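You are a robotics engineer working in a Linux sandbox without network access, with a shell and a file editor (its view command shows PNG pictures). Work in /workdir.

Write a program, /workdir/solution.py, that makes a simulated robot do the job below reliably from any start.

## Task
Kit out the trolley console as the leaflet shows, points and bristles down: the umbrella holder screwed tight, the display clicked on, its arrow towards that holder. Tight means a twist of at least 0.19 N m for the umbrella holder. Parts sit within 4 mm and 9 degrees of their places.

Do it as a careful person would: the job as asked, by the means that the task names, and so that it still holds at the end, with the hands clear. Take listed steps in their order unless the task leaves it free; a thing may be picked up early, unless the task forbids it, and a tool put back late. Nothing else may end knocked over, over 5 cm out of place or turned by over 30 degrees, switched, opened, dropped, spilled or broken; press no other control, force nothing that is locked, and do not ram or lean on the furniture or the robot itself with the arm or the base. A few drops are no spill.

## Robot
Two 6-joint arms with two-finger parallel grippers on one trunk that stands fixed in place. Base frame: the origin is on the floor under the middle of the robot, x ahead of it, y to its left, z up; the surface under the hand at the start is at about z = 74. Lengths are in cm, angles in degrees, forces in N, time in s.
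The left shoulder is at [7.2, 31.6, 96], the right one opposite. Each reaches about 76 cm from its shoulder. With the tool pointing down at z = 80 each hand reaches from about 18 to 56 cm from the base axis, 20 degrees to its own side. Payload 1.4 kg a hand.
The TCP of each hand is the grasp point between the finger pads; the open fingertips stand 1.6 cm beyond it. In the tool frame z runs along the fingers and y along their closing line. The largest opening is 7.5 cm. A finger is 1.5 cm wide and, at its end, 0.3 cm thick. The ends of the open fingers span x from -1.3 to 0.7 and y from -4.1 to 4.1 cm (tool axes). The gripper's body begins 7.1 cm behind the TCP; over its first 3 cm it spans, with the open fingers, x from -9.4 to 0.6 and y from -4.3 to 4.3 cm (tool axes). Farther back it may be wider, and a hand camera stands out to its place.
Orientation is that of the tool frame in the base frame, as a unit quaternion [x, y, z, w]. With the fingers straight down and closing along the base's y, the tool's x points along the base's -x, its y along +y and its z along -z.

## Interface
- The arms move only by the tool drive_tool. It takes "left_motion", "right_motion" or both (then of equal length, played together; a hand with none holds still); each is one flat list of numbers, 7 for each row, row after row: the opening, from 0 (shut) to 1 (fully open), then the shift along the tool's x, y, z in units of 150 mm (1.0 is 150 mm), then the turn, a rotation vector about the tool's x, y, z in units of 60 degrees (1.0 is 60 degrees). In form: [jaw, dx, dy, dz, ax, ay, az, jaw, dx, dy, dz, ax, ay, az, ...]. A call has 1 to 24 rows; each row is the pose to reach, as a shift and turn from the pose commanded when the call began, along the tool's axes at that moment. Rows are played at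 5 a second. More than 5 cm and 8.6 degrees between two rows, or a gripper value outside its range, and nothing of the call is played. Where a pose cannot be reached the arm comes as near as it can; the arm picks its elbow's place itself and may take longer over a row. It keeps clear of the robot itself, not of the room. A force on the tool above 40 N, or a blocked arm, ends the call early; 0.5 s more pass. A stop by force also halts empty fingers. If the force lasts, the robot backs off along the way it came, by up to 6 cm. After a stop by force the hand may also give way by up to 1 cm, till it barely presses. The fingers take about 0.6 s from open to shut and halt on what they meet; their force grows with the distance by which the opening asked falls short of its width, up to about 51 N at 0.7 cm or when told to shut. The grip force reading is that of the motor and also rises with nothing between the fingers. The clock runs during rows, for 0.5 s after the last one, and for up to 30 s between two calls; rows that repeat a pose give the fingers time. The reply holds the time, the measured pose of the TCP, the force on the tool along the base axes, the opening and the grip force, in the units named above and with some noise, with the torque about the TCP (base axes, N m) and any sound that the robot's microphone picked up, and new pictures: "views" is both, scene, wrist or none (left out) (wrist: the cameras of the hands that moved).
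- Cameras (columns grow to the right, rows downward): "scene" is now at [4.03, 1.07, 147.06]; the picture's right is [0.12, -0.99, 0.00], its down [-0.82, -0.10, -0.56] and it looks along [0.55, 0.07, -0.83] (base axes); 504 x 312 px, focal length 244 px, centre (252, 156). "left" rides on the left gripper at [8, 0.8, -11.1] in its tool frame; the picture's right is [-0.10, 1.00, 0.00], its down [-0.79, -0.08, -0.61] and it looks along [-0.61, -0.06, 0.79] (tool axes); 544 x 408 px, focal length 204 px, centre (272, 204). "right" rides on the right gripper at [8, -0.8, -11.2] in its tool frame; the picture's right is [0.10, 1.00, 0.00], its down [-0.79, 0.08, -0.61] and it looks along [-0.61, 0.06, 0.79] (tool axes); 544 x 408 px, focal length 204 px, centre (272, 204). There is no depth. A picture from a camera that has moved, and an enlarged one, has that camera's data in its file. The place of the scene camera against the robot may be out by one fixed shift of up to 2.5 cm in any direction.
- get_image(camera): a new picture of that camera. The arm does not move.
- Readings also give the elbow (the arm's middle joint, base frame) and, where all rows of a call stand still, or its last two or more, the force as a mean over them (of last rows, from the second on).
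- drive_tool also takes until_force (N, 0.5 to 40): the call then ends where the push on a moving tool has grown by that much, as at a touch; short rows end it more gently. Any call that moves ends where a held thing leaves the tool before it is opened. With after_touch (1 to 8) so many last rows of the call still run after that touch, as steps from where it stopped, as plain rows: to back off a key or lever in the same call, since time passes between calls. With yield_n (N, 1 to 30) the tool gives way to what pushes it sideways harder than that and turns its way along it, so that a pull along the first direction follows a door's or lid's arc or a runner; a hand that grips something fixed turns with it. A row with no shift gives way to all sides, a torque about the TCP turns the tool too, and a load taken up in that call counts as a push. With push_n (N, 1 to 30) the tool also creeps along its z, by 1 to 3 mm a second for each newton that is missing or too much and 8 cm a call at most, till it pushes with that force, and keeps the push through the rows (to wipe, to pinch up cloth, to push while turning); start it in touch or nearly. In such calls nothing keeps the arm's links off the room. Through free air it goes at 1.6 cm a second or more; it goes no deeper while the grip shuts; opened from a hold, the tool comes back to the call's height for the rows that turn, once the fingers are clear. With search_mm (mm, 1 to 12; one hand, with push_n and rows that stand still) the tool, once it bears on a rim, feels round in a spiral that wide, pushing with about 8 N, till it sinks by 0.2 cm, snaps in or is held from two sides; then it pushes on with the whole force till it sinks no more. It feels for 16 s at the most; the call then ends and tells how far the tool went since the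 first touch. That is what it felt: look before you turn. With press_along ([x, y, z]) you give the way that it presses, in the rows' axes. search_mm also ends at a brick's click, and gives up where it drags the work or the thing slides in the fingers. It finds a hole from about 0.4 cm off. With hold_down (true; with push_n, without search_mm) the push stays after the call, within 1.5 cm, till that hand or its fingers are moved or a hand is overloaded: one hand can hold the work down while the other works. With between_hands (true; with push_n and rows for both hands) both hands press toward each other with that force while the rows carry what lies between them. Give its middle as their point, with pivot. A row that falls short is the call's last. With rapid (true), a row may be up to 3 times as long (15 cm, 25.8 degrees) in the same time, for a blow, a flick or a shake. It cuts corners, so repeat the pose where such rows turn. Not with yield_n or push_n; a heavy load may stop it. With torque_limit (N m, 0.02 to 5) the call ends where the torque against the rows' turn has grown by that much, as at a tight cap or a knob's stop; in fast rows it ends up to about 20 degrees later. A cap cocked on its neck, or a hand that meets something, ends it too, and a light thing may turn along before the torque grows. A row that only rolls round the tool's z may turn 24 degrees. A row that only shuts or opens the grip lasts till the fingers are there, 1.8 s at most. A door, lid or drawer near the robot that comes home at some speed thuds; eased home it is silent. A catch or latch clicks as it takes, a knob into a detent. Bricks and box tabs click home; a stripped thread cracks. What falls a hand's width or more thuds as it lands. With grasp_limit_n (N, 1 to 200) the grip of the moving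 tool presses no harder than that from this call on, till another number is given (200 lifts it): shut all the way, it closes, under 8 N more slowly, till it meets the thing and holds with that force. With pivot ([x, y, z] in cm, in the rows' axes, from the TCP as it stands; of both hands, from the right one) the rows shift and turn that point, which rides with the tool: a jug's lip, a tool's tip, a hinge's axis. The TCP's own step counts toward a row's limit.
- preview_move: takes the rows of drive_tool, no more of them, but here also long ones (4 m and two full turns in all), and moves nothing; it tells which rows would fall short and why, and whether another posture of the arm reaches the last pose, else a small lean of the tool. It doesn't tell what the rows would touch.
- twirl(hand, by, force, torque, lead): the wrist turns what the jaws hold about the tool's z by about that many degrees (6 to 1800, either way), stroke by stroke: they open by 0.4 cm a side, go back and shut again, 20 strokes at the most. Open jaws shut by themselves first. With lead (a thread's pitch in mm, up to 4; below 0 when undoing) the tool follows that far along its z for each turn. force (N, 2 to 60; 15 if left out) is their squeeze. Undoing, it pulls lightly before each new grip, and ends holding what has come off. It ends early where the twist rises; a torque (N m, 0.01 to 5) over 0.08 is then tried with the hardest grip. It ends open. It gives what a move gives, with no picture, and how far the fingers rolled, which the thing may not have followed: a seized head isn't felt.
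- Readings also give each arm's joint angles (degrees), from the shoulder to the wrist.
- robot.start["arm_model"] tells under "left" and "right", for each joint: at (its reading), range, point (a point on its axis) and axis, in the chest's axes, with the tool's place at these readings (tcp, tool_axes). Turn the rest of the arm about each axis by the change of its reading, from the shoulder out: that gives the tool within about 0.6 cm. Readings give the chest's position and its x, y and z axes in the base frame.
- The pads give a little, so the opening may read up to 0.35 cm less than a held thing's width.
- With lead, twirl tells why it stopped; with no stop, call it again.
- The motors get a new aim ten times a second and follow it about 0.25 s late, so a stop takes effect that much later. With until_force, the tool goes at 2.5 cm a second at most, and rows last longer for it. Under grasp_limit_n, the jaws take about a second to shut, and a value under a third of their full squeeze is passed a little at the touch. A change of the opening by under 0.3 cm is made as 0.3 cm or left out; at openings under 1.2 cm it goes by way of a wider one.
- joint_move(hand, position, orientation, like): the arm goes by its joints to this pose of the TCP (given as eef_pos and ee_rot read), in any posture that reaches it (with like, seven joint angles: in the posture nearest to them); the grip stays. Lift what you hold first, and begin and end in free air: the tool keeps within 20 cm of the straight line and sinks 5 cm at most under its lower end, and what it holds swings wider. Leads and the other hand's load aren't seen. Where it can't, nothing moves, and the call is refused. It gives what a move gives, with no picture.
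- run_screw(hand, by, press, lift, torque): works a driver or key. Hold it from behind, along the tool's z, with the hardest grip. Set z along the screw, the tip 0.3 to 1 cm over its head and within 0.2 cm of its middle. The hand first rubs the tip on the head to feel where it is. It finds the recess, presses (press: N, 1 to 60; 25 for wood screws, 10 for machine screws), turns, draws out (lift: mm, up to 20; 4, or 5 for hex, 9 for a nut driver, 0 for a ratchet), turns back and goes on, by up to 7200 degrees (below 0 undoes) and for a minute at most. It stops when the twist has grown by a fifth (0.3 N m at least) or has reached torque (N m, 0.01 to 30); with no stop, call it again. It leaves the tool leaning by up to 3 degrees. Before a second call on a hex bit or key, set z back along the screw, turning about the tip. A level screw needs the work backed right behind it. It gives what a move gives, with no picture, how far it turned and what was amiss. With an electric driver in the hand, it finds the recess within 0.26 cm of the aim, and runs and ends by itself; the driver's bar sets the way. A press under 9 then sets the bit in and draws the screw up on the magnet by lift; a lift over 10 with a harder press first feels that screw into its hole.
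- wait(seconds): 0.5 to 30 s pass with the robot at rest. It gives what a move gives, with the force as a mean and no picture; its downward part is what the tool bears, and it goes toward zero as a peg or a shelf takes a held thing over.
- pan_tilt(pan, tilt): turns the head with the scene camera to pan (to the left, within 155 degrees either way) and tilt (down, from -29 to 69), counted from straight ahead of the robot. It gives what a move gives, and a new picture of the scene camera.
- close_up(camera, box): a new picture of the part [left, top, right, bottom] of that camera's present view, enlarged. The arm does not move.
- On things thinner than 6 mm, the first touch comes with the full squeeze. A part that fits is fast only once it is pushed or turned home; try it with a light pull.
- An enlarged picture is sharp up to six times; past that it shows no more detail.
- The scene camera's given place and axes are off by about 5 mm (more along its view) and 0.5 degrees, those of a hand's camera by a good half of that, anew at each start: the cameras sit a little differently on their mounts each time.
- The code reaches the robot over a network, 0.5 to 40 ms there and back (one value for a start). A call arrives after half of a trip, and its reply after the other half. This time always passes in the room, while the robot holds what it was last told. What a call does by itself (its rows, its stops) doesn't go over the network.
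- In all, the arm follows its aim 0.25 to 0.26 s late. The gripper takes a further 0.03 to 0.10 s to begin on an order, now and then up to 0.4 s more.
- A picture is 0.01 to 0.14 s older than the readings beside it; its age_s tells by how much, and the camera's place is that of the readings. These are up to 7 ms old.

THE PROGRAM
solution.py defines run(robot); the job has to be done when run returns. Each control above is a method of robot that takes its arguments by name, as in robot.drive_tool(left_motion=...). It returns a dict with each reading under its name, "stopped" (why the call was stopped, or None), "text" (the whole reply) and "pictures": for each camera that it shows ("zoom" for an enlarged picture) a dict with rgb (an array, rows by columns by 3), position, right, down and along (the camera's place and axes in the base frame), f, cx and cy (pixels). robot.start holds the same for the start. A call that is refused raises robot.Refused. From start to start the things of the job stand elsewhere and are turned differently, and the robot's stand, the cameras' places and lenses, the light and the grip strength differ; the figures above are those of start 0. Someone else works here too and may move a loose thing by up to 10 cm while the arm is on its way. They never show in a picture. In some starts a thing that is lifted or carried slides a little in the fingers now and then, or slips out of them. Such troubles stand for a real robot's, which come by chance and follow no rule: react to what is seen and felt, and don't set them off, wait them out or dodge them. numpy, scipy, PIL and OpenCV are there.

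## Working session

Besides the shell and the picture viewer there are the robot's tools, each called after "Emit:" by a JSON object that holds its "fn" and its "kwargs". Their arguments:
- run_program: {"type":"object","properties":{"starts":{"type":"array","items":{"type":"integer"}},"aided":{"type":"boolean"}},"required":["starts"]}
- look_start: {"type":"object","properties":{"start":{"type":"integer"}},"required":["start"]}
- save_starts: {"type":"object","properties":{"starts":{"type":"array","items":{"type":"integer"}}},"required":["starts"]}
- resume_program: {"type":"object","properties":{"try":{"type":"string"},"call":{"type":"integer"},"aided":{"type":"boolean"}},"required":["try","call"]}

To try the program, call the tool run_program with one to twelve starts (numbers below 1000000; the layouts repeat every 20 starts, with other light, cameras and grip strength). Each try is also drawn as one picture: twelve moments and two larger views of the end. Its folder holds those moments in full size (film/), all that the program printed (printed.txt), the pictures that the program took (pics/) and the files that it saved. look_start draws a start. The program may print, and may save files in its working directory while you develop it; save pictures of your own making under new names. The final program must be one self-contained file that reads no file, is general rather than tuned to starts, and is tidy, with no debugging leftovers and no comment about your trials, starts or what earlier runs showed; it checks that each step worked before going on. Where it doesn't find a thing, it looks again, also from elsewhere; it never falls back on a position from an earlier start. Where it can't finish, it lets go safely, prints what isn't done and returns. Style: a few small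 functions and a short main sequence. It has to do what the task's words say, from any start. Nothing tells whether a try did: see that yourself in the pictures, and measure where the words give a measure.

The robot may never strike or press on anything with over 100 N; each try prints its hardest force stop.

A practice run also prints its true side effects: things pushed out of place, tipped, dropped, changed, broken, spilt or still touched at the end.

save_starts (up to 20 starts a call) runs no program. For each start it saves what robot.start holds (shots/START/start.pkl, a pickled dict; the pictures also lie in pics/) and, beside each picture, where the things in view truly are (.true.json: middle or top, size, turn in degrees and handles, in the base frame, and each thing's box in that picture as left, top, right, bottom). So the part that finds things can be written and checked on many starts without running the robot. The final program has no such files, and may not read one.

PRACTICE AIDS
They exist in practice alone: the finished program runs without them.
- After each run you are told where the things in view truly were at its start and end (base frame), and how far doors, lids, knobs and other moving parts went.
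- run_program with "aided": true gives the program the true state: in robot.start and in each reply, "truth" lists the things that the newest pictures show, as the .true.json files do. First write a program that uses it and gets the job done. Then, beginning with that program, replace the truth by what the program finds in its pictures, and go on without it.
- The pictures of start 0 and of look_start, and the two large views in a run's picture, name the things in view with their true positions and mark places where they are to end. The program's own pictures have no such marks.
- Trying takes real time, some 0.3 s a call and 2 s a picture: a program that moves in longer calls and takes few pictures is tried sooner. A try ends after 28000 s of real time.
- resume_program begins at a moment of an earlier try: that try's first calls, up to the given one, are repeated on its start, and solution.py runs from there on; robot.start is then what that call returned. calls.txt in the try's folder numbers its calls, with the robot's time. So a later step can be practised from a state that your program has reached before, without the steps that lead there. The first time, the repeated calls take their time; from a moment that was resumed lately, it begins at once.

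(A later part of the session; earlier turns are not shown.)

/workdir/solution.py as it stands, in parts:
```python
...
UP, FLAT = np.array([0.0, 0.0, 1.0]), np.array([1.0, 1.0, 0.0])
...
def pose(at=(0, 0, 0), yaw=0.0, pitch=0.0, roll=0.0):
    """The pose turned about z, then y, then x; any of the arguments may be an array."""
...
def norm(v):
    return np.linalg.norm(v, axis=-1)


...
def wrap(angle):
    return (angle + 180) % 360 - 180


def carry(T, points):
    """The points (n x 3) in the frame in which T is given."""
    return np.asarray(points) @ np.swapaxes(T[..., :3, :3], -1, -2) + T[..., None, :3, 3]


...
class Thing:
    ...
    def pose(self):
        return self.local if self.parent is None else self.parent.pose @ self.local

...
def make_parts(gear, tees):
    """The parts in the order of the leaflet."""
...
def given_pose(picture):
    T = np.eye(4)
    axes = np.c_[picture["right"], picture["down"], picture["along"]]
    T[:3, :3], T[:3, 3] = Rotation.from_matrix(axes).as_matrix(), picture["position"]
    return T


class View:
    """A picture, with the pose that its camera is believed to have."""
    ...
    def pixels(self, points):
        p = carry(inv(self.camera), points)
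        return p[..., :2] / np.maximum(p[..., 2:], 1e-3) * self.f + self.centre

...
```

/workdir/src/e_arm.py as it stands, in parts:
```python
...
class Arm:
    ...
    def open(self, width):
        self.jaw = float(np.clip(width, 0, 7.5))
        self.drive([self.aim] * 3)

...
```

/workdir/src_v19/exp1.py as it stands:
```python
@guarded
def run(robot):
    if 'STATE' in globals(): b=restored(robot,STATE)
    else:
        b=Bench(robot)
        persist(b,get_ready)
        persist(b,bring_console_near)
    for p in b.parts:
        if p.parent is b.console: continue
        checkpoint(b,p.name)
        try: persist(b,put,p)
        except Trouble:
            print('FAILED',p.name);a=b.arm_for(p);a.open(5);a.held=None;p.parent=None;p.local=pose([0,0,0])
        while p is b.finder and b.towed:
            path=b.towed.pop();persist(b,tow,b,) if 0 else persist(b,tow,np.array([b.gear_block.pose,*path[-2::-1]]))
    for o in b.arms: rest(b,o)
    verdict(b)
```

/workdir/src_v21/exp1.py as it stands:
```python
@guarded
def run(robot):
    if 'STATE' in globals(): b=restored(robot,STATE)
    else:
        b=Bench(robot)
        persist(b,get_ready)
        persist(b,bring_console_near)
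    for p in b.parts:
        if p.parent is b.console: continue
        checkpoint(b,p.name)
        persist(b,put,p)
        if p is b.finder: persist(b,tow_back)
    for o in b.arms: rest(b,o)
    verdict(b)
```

Emit:
{"fn": "run_program", "kwargs": {"starts": [160,161,162,163,164,165,166,167,168,169,170,171]}}

```text
start 160: the program ran to its end; ended at 1117 s after 846 calls; force stops 0; side effects: none; picture: runs/044_start160/film.png
truly, at the start (base frame, cm): trolley console middle [54.5, 10.0, 76.4], turned -90.0 degrees; match ball middle [55.8, 34.0, 78.0], turned -166.0 degrees; match ball middle [52.8, 46.1, 78.0], turned -116.0 degrees; match ball middle [54.3, 40.0, 78.0], turned -66.0 degrees; long tee middle [36.4, 42.4, 77.9], turned -76.0 degrees; long tee middle [38.5, 33.9, 77.9], turned -76.0 degrees; long tee middle [39.5, 29.6, 77.9], turned -76.0 degrees; long tee middle [41.8, 39.2, 77.9], turned -76.0 degrees; short tee middle [37.4, 38.2, 77.1], turned -76.0 degrees; short tee middle [40.8, 43.5, 77.1], turned -76.0 degrees; score pencil middle [42.8, 35.0, 78.9], turned -76.0 degrees; marker pen middle [43.9, 30.7, 79.2], turned -76.0 degrees; marker chip middle [48.7, 34.1, 76.4], turned -76.0 degrees; pitch fork middle [39.9, -20.0, 78.2], turned -62.0 degrees; groove cleaner middle [42.2, -24.5, 78.9], turned -62.0 degrees; laser finder middle [50.7, -15.8, 81.5], turned -62.0 degrees
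truly, at the end (base frame, cm): trolley console middle [39.7, 2.6, 76.4], turned -95.0 degrees; match ball middle [35.1, 13.1, 78.1], turned -125.0 degrees; match ball middle [40.5, 12.7, 78.1], turned -90.0 degrees; match ball middle [45.9, 12.2, 78.1], turned -14.0 degrees; long tee middle [33.4, 5.8, 78.3], turned 41.0 degrees; long tee middle [33.2, 3.1, 78.3], turned 41.0 degrees; long tee middle [32.9, 0.2, 78.3], turned -109.0 degrees; long tee middle [33.6, 8.6, 78.3], turned -19.0 degrees; short tee middle [32.5, -5.3, 77.5], turned -94.0 degrees; short tee middle [32.7, -2.5, 77.5], turned -125.0 degrees; score pencil middle [41.4, 8.0, 79.3], turned 40.0 degrees; marker pen middle [45.1, 7.7, 79.6], turned -65.0 degrees; marker chip middle [37.1, 6.8, 78.0], turned -95.0 degrees; marker chip middle [36.6, 0.8, 78.0], turned -94.0 degrees; pitch fork middle [32.7, -8.0, 78.6], turned 85.0 degrees; groove cleaner middle [36.3, -4.3, 79.4], turned -107.0 degrees
The console is kitted out.

start 161: the program ran to its end; ended at 1161 s after 901 calls; force stops 0; side effects: none; picture: runs/044_start161/film.png
truly, at the start (base frame, cm): trolley console middle [59.0, 2.0, 76.4], turned -156.0 degrees; match ball middle [61.3, 26.7, 78.0], turned 177.0 degrees; match ball middle [61.9, 39.1, 78.0], turned -133.0 degrees; match ball middle [61.6, 32.9, 78.0], turned -83.0 degrees; long tee middle [45.1, 40.2, 77.9], turned -93.0 degrees; long tee middle [44.7, 31.4, 77.9], turned -93.0 degrees; long tee middle [44.5, 27.0, 77.9], turned -93.0 degrees; long tee middle [49.4, 35.6, 77.9], turned -93.0 degrees; short tee middle [44.9, 35.8, 77.1], turned -93.0 degrees; short tee middle [49.6, 40.0, 77.1], turned -93.0 degrees; score pencil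 middle [49.1, 31.3, 78.9], turned -93.0 degrees; marker pen middle [49.0, 26.8, 79.2], turned -93.0 degrees; marker chip middle [54.6, 28.8, 76.4], turned -93.0 degrees; marker chip middle [55.0, 37.7, 76.4], turned -93.0 degrees; pitch fork middle [45.6, -22.3, 78.2], turned -88.0 degrees; groove cleaner middle [45.7, -27.3, 78.9], turned -88.0 degrees
truly, at the end (base frame, cm): trolley console middle [42.9, -3.1, 76.4], turned -96.0 degrees; match ball middle [38.6, 7.6, 78.1], turned -126.0 degrees; match ball middle [44.0, 7.0, 78.1], turned -104.0 degrees; match ball middle [49.3, 6.4, 78.1], turned 155.0 degrees; long tee middle [36.6, 0.2, 78.3], turned 20.0 degrees; long tee middle [36.3, -2.5, 78.3], turned 19.0 degrees; long tee middle [36.0, -5.4, 78.3], turned -127.0 degrees; long tee middle [36.9, 3.0, 78.3], turned 20.0 degrees; short tee middle [35.7, -8.1, 77.5], turned -126.0 degrees; score pencil middle [44.5, 2.1, 79.2], turned 24.0 degrees; marker pen middle [48.4, 1.8, 79.6], turned -81.0 degrees; marker chip middle [40.3, 1.1, 78.0], turned -96.0 degrees; marker chip middle [39.7, -4.9, 78.0], turned -95.0 degrees; pitch fork middle [35.9, -13.7, 78.6], turned 85.0 degrees; groove cleaner middle [39.3, -10.0, 79.4], turned 10.0 degrees; laser finder middle [45.0, -4.3, 79.9], turned -96.0 degrees
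Trouble: the score pencil does not sit right
The console is kitted out.

start 162: the program ran to its end; ended at 1014 s after 830 calls; force stops 0; side effects: none; picture: runs/044_start162/film.png
truly, at the start (base frame, cm): trolley console middle [44.1, 1.9, 76.4], turned 9.0 degrees; match ball middle [49.2, 19.9, 78.0], turned 176.0 degrees; match ball middle [50.1, 32.3, 78.0], turned -134.0 degrees; match ball middle [49.6, 26.1, 78.0], turned -84.0 degrees; long tee middle [33.4, 33.9, 77.9], turned -94.0 degrees; long tee middle [32.7, 25.2, 77.9], turned -94.0 degrees; long tee middle [32.4, 20.8, 77.9], turned -94.0 degrees; long tee middle [37.5, 29.2, 77.9], turned -94.0 degrees; short tee middle [33.0, 29.6, 77.1], turned -94.0 degrees; short tee middle [37.9, 33.6, 77.1], turned -94.0 degrees; score pencil middle [37.1, 24.9, 78.9], turned -94.0 degrees; marker pen middle [36.9, 20.4, 79.2], turned -94.0 degrees; marker chip middle [42.5, 22.2, 76.4], turned -94.0 degrees; marker chip middle [43.2, 31.2, 76.4], turned -94.0 degrees; pitch fork middle [38.6, -20.1, 78.2], turned -113.0 degrees; groove cleaner middle [36.6, -24.6, 78.9], turned -113.0 degrees
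truly, at the end (base frame, cm): trolley console middle [40.3, 0.4, 76.4], turned -95.0 degrees; match ball middle [35.8, 11.0, 78.1], turned 175.0 degrees; match ball middle [41.1, 10.4, 78.1], turned -150.0 degrees; match ball middle [46.5, 10.2, 78.1], turned -36.0 degrees; long tee middle [34.0, 3.6, 78.3], turned -35.0 degrees; long tee middle [33.7, 0.8, 78.3], turned -35.0 degrees; long tee middle [33.5, -1.9, 78.3], turned 175.0 degrees; long tee middle [34.1, 6.3, 78.3], turned -35.0 degrees; short tee middle [33.2, -4.8, 77.5], turned -125.0 degrees; score pencil middle [41.9, 5.6, 79.2], turned -35.0 degrees; marker pen middle [45.7, 5.4, 79.6], turned -140.0 degrees; marker chip middle [37.7, 4.5, 78.0], turned -95.0 degrees; marker chip middle [37.1, -1.4, 78.0], turned -95.0 degrees; pitch fork middle [33.4, -10.2, 78.6], turned -97.0 degrees; groove cleaner middle [36.8, -6.6, 79.4], turned -126.0 degrees; laser finder middle [42.3, -0.8, 79.9], turned -94.0 degrees
The console is kitted out.

start 163: the program ran to its end; ended at 1105 s after 867 calls; force stops 0; side effects: none; picture: runs/044_start163/film.png
truly, at the start (base frame, cm): trolley console middle [64.1, -7.3, 76.4], turned -162.0 degrees; match ball middle [61.0, 12.2, 78.0], turned 172.0 degrees; match ball middle [62.7, 24.5, 78.0], turned -138.0 degrees; match ball middle [61.9, 18.3, 78.0], turned -88.0 degrees; long tee middle [46.1, 27.1, 77.9], turned -98.0 degrees; long tee middle [44.9, 18.4, 77.9], turned -98.0 degrees; long tee middle [44.3, 14.0, 77.9], turned -98.0 degrees; long tee middle [49.9, 22.1, 77.9], turned -98.0 degrees; short tee middle [45.5, 22.7, 77.1], turned -98.0 degrees; short tee middle [50.5, 26.5, 77.1], turned -98.0 degrees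; score pencil middle [49.3, 17.9, 78.9], turned -98.0 degrees; marker pen middle [48.8, 13.4, 79.2], turned -98.0 degrees; marker chip middle [54.5, 14.8, 76.4], turned -98.0 degrees; marker chip middle [55.7, 23.7, 76.4], turned -98.0 degrees; pitch fork middle [47.4, -31.9, 78.2], turned -81.0 degrees; groove cleaner middle [48.1, -36.9, 78.9], turned -81.0 degrees
truly, at the end (base frame, cm): trolley console middle [46.2, -4.0, 76.4], turned -95.0 degrees; match ball middle [41.8, 6.6, 78.1], turned -170.0 degrees; match ball middle [46.9, 6.2, 78.1], turned -91.0 degrees; match ball middle [52.5, 5.7, 78.1], turned -131.0 degrees; long tee middle [39.8, -0.7, 78.3], turned 24.0 degrees; long tee middle [39.7, -3.5, 78.3], turned 24.0 degrees; long tee middle [39.5, -6.3, 78.3], turned -126.0 degrees; long tee middle [40.2, 2.1, 78.3], turned 24.0 degrees; short tee middle [39.0, -11.9, 77.5], turned -94.0 degrees; short tee middle [39.2, -9.1, 77.5], turned 71.0 degrees; score pencil middle [47.7, 1.5, 79.2], turned -35.0 degrees; marker pen middle [51.7, 1.1, 79.6], turned -80.0 degrees; marker chip middle [43.6, 0.2, 78.0], turned -95.0 degrees; marker chip middle [43.1, -6.0, 78.0], turned 86.0 degrees; pitch fork middle [39.4, -14.7, 78.6], turned 85.0 degrees; groove cleaner middle [42.9, -10.9, 79.4], turned -117.0 degrees
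The console is kitted out.

start 164: the program ran to its end; ended at 1093 s after 875 calls; force stops 0; side effects: none; picture: runs/044_start164/film.png
truly, at the start (base frame, cm): trolley console middle [60.4, -5.0, 76.4], turned -166.0 degrees; match ball middle [64.7, 14.8, 78.0], turned -178.0 degrees; match ball middle [64.3, 27.2, 78.0], turned -128.0 degrees; match ball middle [64.5, 21.0, 78.0], turned -78.0 degrees; long tee middle [47.5, 27.0, 77.9], turned -88.0 degrees; long tee middle [47.8, 18.2, 77.9], turned -88.0 degrees; long tee middle [48.0, 13.8, 77.9], turned -88.0 degrees; long tee middle [52.1, 22.8, 77.9], turned -88.0 degrees; short tee middle [47.6, 22.6, 77.1], turned -88.0 degrees; short tee middle [52.0, 27.2, 77.1], turned -88.0 degrees; score pencil middle [52.2, 18.5, 78.9], turned -88.0 degrees; marker pen middle [52.5, 14.0, 79.2], turned -88.0 degrees; marker chip middle [57.9, 16.4, 76.4], turned -88.0 degrees; marker chip middle [57.5, 25.4, 76.4], turned -88.0 degrees; pitch fork middle [38.3, -25.4, 78.2], turned -89.0 degrees; groove cleaner middle [38.3, -30.4, 78.9], turned -89.0 degrees
truly, at the end (base frame, cm): trolley console middle [43.3, -4.6, 76.4], turned -94.0 degrees; match ball middle [38.5, 5.9, 78.1], turned 176.0 degrees; match ball middle [43.9, 5.5, 78.1], turned -134.0 degrees; match ball middle [49.3, 5.2, 78.1], turned -144.0 degrees; long tee middle [36.9, -1.5, 78.3], turned 12.0 degrees; long tee middle [36.7, -4.3, 78.3], turned 12.0 degrees; long tee middle [36.6, -7.0, 78.3], turned -136.0 degrees; long tee middle [37.1, 1.4, 78.3], turned 12.0 degrees; short tee middle [36.3, -9.9, 77.5], turned -109.0 degrees; score pencil middle [44.8, 0.8, 79.3], turned -138.0 degrees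; marker pen middle [48.6, 0.6, 79.6], turned -94.0 degrees; marker chip middle [40.6, -0.5, 78.0], turned -94.0 degrees; marker chip middle [40.2, -6.5, 78.0], turned -94.0 degrees; pitch fork middle [36.4, -15.3, 78.6], turned 86.0 degrees; groove cleaner middle [40.0, -11.6, 79.4], turned 32.0 degrees; laser finder middle [45.4, -5.8, 79.9], turned -94.0 degrees
The console is kitted out.

start 165: the program ran to its end; ended at 979 s after 793 calls; force stops 0; side effects: none; picture: runs/044_start165/film.png
truly, at the start (base frame, cm): trolley console middle [52.0, -3.8, 76.4], turned -5.0 degrees; match ball middle [62.9, 12.9, 78.0], turned 173.0 degrees; match ball middle [64.3, 25.2, 78.0], turned -137.0 degrees; match ball middle [63.6, 19.1, 78.0], turned -87.0 degrees; long tee middle [47.7, 27.6, 77.9], turned -97.0 degrees; long tee middle [46.7, 18.9, 77.9], turned -97.0 degrees; long tee middle [46.1, 14.5, 77.9], turned -97.0 degrees; long tee middle [51.6, 22.7, 77.9], turned -97.0 degrees; short tee middle [47.2, 23.2, 77.1], turned -97.0 degrees; short tee middle [52.2, 27.1, 77.1], turned -97.0 degrees; marker pen middle [50.6, 14.0, 79.2], turned -97.0 degrees; pitch fork middle [38.5, -21.8, 78.2], turned -103.0 degrees; groove cleaner middle [37.3, -26.6, 78.9], turned -103.0 degrees; laser finder middle [49.4, -25.7, 81.5], turned -103.0 degrees; score card middle [54.6, -34.8, 79.9], turned -103.0 degrees; distance display middle [36.9, -32.7, 77.2], turned -103.0 degrees
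truly, at the end (base frame, cm): trolley console middle [39.8, -2.6, 76.4], turned -101.0 degrees; match ball middle [36.4, 8.5, 78.1], turned 178.0 degrees; match ball middle [41.9, 7.3, 78.1], turned -152.0 degrees; match ball middle [47.0, 6.4, 78.1], turned -129.0 degrees; long tee middle [33.9, 1.3, 78.3], turned -56.0 degrees; long tee middle [33.3, -1.4, 78.3], turned -59.0 degrees; long tee middle [32.8, -4.2, 78.3], turned 151.0 degrees; long tee middle [34.5, 4.1, 78.3], turned -57.0 degrees; short tee middle [31.8, -9.7, 77.5], turned -176.0 degrees; short tee middle [32.3, -6.9, 77.5], turned -132.0 degrees; score pencil middle [42.0, 2.6, 79.3], turned -57.0 degrees; marker pen middle [45.8, 1.9, 79.6], turned -176.0 degrees; marker chip middle [37.7, 1.8, 78.0], turned -102.0 degrees; marker chip middle [36.4, -4.3, 78.0], turned 79.0 degrees; pitch fork middle [31.7, -12.4, 78.6], turned -101.0 degrees; groove cleaner middle [35.7, -9.1, 79.4], turned -71.0 degrees
The console is kitted out.

start 166: the program ran to its end; ended at 1199 s after 931 calls; force stops 0; side effects: none; picture: runs/044_start166/film.png
truly, at the start (base frame, cm): trolley console middle [64.2, -3.8, 76.4], turned 95.0 degrees; match ball middle [53.9, 19.6, 78.0], turned 147.0 degrees; match ball middle [60.6, 30.0, 78.0], turned -163.0 degrees; match ball middle [57.2, 24.8, 78.0], turned -113.0 degrees; long tee middle [46.7, 39.5, 77.9], turned -123.0 degrees; long tee middle [42.0, 32.1, 77.9], turned -123.0 degrees; long tee middle [39.6, 28.4, 77.9], turned -123.0 degrees; short tee middle [50.5, 37.0, 77.1], turned -123.0 degrees; score pencil middle [45.7, 29.8, 78.9], turned -123.0 degrees; marker pen middle [43.3, 25.9, 79.2], turned -123.0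 degrees; marker chip middle [49.1, 24.8, 76.4], turned -123.0 degrees; marker chip middle [54.0, 32.3, 76.4], turned -123.0 degrees; groove cleaner middle [54.6, -29.2, 78.9], turned -108.0 degrees; laser finder middle [66.8, -29.2, 81.5], turned -108.0 degrees; score card middle [71.2, -38.7, 79.9], turned -108.0 degrees; distance display middle [53.7, -35.2, 77.2], turned -108.0 degrees
truly, at the end (base frame, cm): trolley console middle [42.9, -3.9, 76.4], turned -94.0 degrees; match ball middle [38.3, 6.6, 78.1], turned 101.0 degrees; match ball middle [43.7, 6.2, 78.1], turned -180.0 degrees; match ball middle [49.2, 5.9, 78.1], turned -159.0 degrees; long tee middle [36.5, -0.7, 78.3], turned -94.0 degrees; long tee middle [36.3, -3.5, 78.3], turned -93.0 degrees; long tee middle [36.1, -6.2, 78.3], turned 86.0 degrees; long tee middle [36.8, 2.1, 78.3], turned -93.0 degrees; short tee middle [35.9, -9.1, 77.5], turned 71.0 degrees; score pencil middle [44.6, 1.6, 79.3], turned -95.0 degrees; marker pen middle [48.4, 1.2, 79.6], turned 145.0 degrees; marker chip middle [40.2, 0.0, 78.0], turned 85.0 degrees; marker chip middle [39.7, -6.0, 78.0], turned 85.0 degrees; pitch fork middle [36.0, -14.6, 78.6], turned -95.0 degrees; groove cleaner middle [39.6, -10.9, 79.4], turned -141.0 degrees; laser finder middle [45.0, -5.0, 79.9], turned -94.0 degrees
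The console is kitted out.

start 167: the program ran to its end; ended at 1125 s after 865 calls; force stops 0; side effects: none; picture: runs/044_start167/film.png
truly, at the start (base frame, cm): trolley console middle [60.7, -6.4, 76.4], turned 104.0 degrees; match ball middle [56.9, 17.0, 78.0], turned 180.0 degrees; match ball middle [57.0, 29.4, 78.0], turned -130.0 degrees; match ball middle [57.0, 23.2, 78.0], turned -80.0 degrees; long tee middle [40.2, 29.8, 77.9], turned -90.0 degrees; long tee middle [40.2, 21.0, 77.9], turned -90.0 degrees; long tee middle [40.1, 16.6, 77.9], turned -90.0 degrees; long tee middle [44.7, 25.4, 77.9], turned -90.0 degrees; short tee middle [40.2, 25.4, 77.1], turned -90.0 degrees; short tee middle [44.7, 29.8, 77.1], turned -90.0 degrees; score pencil middle [44.6, 21.1, 78.9], turned -90.0 degrees; marker pen middle [44.6, 16.6, 79.2], turned -90.0 degrees; marker chip middle [50.2, 18.8, 76.4], turned -90.0 degrees; marker chip middle [50.2, 27.8, 76.4], turned -90.0 degrees; pitch fork middle [54.0, -29.7, 78.2], turned -115.0 degrees; groove cleaner middle [51.8, -34.2, 78.9], turned -115.0 degrees
truly, at the end (base frame, cm): trolley console middle [43.6, -3.0, 76.4], turned -94.0 degrees; match ball middle [39.0, 7.6, 78.1], turned -109.0 degrees; match ball middle [44.3, 7.1, 78.1], turned 136.0 degrees; match ball middle [49.7, 6.9, 78.1], turned 175.0 degrees; long tee middle [37.1, 0.2, 78.3], turned -94.0 degrees; long tee middle [37.0, -2.6, 78.3], turned -94.0 degrees; long tee middle [36.7, -5.5, 78.3], turned -62.0 degrees; long tee middle [37.4, 2.9, 78.3], turned -91.0 degrees; short tee middle [36.3, -11.0, 77.5], turned -79.0 degrees; short tee middle [36.5, -8.2, 77.5], turned -125.0 degrees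; score pencil middle [45.1, 2.3, 79.3], turned -95.0 degrees; marker pen middle [49.0, 2.1, 79.6], turned -19.0 degrees; marker chip middle [40.9, 1.1, 78.0], turned -95.0 degrees; marker chip middle [40.3, -5.1, 78.0], turned -94.0 degrees; pitch fork middle [36.6, -13.7, 78.6], turned -96.0 degrees; groove cleaner middle [40.2, -10.0, 79.4], turned 59.0 degrees
The console is kitted out.

start 168: the program ran to its end; ended at 1111 s after 848 calls; force stops 0; side effects: none; picture: runs/044_start168/film.png
truly, at the start (base frame, cm): trolley console middle [52.6, 2.5, 76.4], turned -87.0 degrees; match ball middle [55.5, 25.3, 78.0], turned 179.0 degrees; match ball middle [55.7, 37.7, 78.0], turned -131.0 degrees; match ball middle [55.6, 31.5, 78.0], turned -81.0 degrees; long tee middle [38.8, 29.6, 77.9], turned -91.0 degrees; long tee middle [38.7, 25.2, 77.9], turned -91.0 degrees; score pencil middle [43.2, 29.6, 78.9], turned -91.0 degrees; marker pen middle [43.2, 25.1, 79.2], turned -91.0 degrees; marker chip middle [48.7, 27.2, 76.4], turned -91.0 degrees; marker chip middle [48.9, 36.2, 76.4], turned -91.0 degrees; pitch fork middle [35.1, -25.7, 78.2], turned -67.0 degrees; groove cleaner middle [37.0, -30.3, 78.9], turned -67.0 degrees; laser finder middle [46.2, -22.4, 81.5], turned -67.0 degrees; score card middle [55.8, -26.7, 79.9], turned -67.0 degrees; distance display middle [40.2, -35.5, 77.2], turned -67.0 degrees; umbrella holder middle [47.0, -32.6, 81.1], turned -67.0 degrees
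truly, at the end (base frame, cm): trolley console middle [40.8, 0.4, 76.4], turned -93.0 degrees; match ball middle [35.9, 10.8, 78.1], turned -107.0 degrees; match ball middle [41.3, 10.6, 78.1], turned -57.0 degrees; match ball middle [46.6, 10.3, 78.1], turned -22.0 degrees; long tee middle [34.3, 3.3, 78.3], turned 57.0 degrees; long tee middle [34.2, 0.5, 78.3], turned -17.0 degrees; long tee middle [34.0, -2.2, 78.3], turned -93.0 degrees; long tee middle [34.4, 6.1, 78.3], turned 57.0 degrees; short tee middle [33.9, -5.0, 77.5], turned 73.0 degrees; score pencil middle [42.2, 5.8, 79.3], turned 56.0 degrees; marker pen middle [46.1, 5.6, 79.6], turned -48.0 degrees; marker chip middle [38.0, 4.4, 78.0], turned -92.0 degrees; marker chip middle [37.7, -1.6, 78.0], turned -92.0 degrees; pitch fork middle [34.4, -10.6, 78.6], turned 88.0 degrees; groove cleaner middle [37.6, -6.8, 79.4], turned -108.0 degrees; laser finder middle [42.9, -0.8, 79.9], turned -92.0 degrees
The console is kitted out.

start 169: the program ran to its end; ended at 1173 s after 910 calls; force stops 0; side effects: none; picture: runs/044_start169/film.png
truly, at the start (base frame, cm): trolley console middle [60.2, -2.2, 76.4], turned 90.0 degrees; match ball middle [59.5, 19.7, 78.0], turned 151.0 degrees; match ball middle [65.6, 30.5, 78.0], turned -159.0 degrees; match ball middle [62.6, 25.1, 78.0], turned -109.0 degrees; long tee middle [51.2, 39.1, 77.9], turned -119.0 degrees; long tee middle [46.8, 31.4, 77.9], turned -119.0 degrees; long tee middle [44.7, 27.6, 77.9], turned -119.0 degrees; long tee middle [52.9, 33.1, 77.9], turned -119.0 degrees; short tee middle [49.0, 35.3, 77.1], turned -119.0 degrees; short tee middle [55.1, 36.9, 77.1], turned -119.0 degrees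; score pencil middle [50.7, 29.3, 78.9], turned -119.0 degrees; marker pen middle [48.6, 25.4, 79.2], turned -119.0 degrees; pitch fork middle [40.2, -30.1, 78.2], turned -73.0 degrees; groove cleaner middle [41.6, -34.9, 78.9], turned -73.0 degrees; laser finder middle [51.6, -28.0, 81.5], turned -73.0 degrees; score card middle [60.6, -33.2, 79.9], turned -73.0 degrees
truly, at the end (base frame, cm): trolley console middle [43.6, -2.4, 76.4], turned -94.0 degrees; match ball middle [39.1, 8.1, 78.1], turned -170.0 degrees; match ball middle [44.3, 7.7, 78.1], turned -134.0 degrees; match ball middle [49.7, 7.4, 78.1], turned 141.0 degrees; long tee middle [37.3, 0.8, 78.3], turned 12.0 degrees; long tee middle [37.0, -2.0, 78.3], turned 12.0 degrees; long tee middle [36.8, -4.8, 78.3], turned -139.0 degrees; long tee middle [37.5, 3.6, 78.3], turned 12.0 degrees; short tee middle [36.4, -10.4, 77.5], turned 100.0 degrees; short tee middle [36.6, -7.6, 77.5], turned -125.0 degrees; score pencil middle [45.1, 2.9, 79.2], turned 11.0 degrees; marker pen middle [49.0, 2.7, 79.6], turned -94.0 degrees; marker chip middle [40.8, 1.5, 78.0], turned 86.0 degrees; marker chip middle [40.4, -4.5, 78.0], turned 86.0 degrees; pitch fork middle [36.9, -13.1, 78.6], turned 85.0 degrees; groove cleaner middle [40.3, -9.4, 79.4], turned -117.0 degrees
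The console is kitted out.

start 170: the program ran to its end; ended at 1133 s after 850 calls; force stops 0; side effects: none; picture: runs/044_start170/film.png
truly, at the start (base frame, cm): trolley console middle [58.0, -0.3, 76.4], turned 158.0 degrees; match ball middle [63.8, 26.2, 78.0], turned -160.0 degrees; match ball middle [59.7, 37.8, 78.0], turned -110.0 degrees; match ball middle [61.8, 32.0, 78.0], turned -60.0 degrees; long tee middle [43.7, 32.6, 77.9], turned -70.0 degrees; long tee middle [46.7, 24.3, 77.9], turned -70.0 degrees; long tee middle [48.1, 20.1, 77.9], turned -70.0 degrees; long tee middle [49.4, 29.9, 77.9], turned -70.0 degrees; short tee middle [45.2, 28.4, 77.1], turned -70.0 degrees; short tee middle [48.0, 34.1, 77.1], turned -70.0 degrees; score pencil middle [50.8, 25.9, 78.9], turned -70.0 degrees; marker pen middle [52.4, 21.7, 79.2], turned -70.0 degrees; marker chip middle [56.8, 25.5, 76.4], turned -70.0 degrees; marker chip middle [53.8, 34.0, 76.4], turned -70.0 degrees; pitch fork middle [51.4, -28.2, 78.2], turned -80.0 degrees; groove cleaner middle [52.2, -33.1, 78.9], turned -80.0 degrees
truly, at the end (base frame, cm): trolley console middle [43.4, -3.1, 76.4], turned -95.0 degrees; match ball middle [38.9, 7.5, 78.1], turned -153.0 degrees; match ball middle [44.2, 7.1, 78.1], turned -60.0 degrees; match ball middle [49.6, 6.4, 78.1], turned -114.0 degrees; long tee middle [37.0, 0.1, 78.3], turned 55.0 degrees; long tee middle [36.8, -2.7, 78.3], turned 55.0 degrees; long tee middle [36.6, -5.4, 78.3], turned -95.0 degrees; long tee middle [37.3, 2.9, 78.3], turned 55.0 degrees; short tee middle [36.1, -11.0, 77.5], turned -80.0 degrees; short tee middle [36.3, -8.2, 77.5], turned -125.0 degrees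; score pencil middle [45.1, 2.3, 79.3], turned 55.0 degrees; marker pen middle [48.8, 1.9, 79.6], turned -50.0 degrees; marker chip middle [40.7, 1.1, 78.0], turned -96.0 degrees; marker chip middle [40.2, -4.9, 78.0], turned -95.0 degrees; pitch fork middle [36.3, -13.7, 78.6], turned 84.0 degrees; groove cleaner middle [40.0, -10.0, 79.4], turned -120.0 degrees
The console is kitted out.

start 171: the program ran to its end; ended at 1164 s after 892 calls; force stops 1, the hardest at 42 N; side effects: none; picture: runs/044_start171/film.png
truly, at the start (base frame, cm): trolley console middle [54.4, 10.5, 76.4], turned 52.0 degrees; match ball middle [60.9, 34.0, 78.0], turned -175.0 degrees; match ball middle [59.7, 46.4, 78.0], turned -125.0 degrees; match ball middle [60.3, 40.2, 78.0], turned -75.0 degrees; long tee middle [43.0, 45.2, 77.9], turned -85.0 degrees; long tee middle [43.8, 36.5, 77.9], turned -85.0 degrees; long tee middle [44.2, 32.1, 77.9], turned -85.0 degrees; long tee middle [47.8, 41.3, 77.9], turned -85.0 degrees; short tee middle [43.4, 40.8, 77.1], turned -85.0 degrees; short tee middle [47.4, 45.6, 77.1], turned -85.0 degrees; score pencil middle [48.2, 37.0, 78.9], turned -85.0 degrees; marker pen middle [48.7, 32.5, 79.2], turned -85.0 degrees; marker chip middle [53.9, 35.2, 76.4], turned -85.0 degrees; marker chip middle [53.1, 44.1, 76.4], turned -85.0 degrees; pitch fork middle [54.9, -16.2, 78.2], turned -86.0 degrees; groove cleaner middle [55.2, -21.2, 78.9], turned -86.0 degrees
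truly, at the end (base frame, cm): trolley console middle [41.8, -3.0, 76.4], turned -94.0 degrees; match ball middle [37.3, 7.6, 78.1], turned 146.0 degrees; match ball middle [42.6, 7.2, 78.1], turned -165.0 degrees; match ball middle [47.9, 6.9, 78.1], turned 172.0 degrees; long tee middle [35.4, 0.3, 78.3], turned -111.0 degrees; long tee middle [35.2, -2.5, 78.3], turned -110.0 degrees; long tee middle [35.0, -5.4, 78.3], turned -79.0 degrees; long tee middle [35.7, 3.1, 78.3], turned -110.0 degrees; short tee middle [34.6, -11.0, 77.5], turned 101.0 degrees; short tee middle [34.8, -8.2, 77.5], turned -125.0 degrees; score pencil middle [43.3, 2.5, 79.2], turned -110.0 degrees; marker pen middle [47.2, 2.1, 79.6], turned 145.0 degrees; marker chip middle [39.2, 1.1, 78.0], turned -96.0 degrees; marker chip middle [38.7, -4.8, 78.0], turned -94.0 degrees; pitch fork middle [34.9, -13.7, 78.6], turned -95.0 degrees; groove cleaner middle [38.5, -9.9, 79.3], turned 50.0 degrees
The console is kitted out.
```

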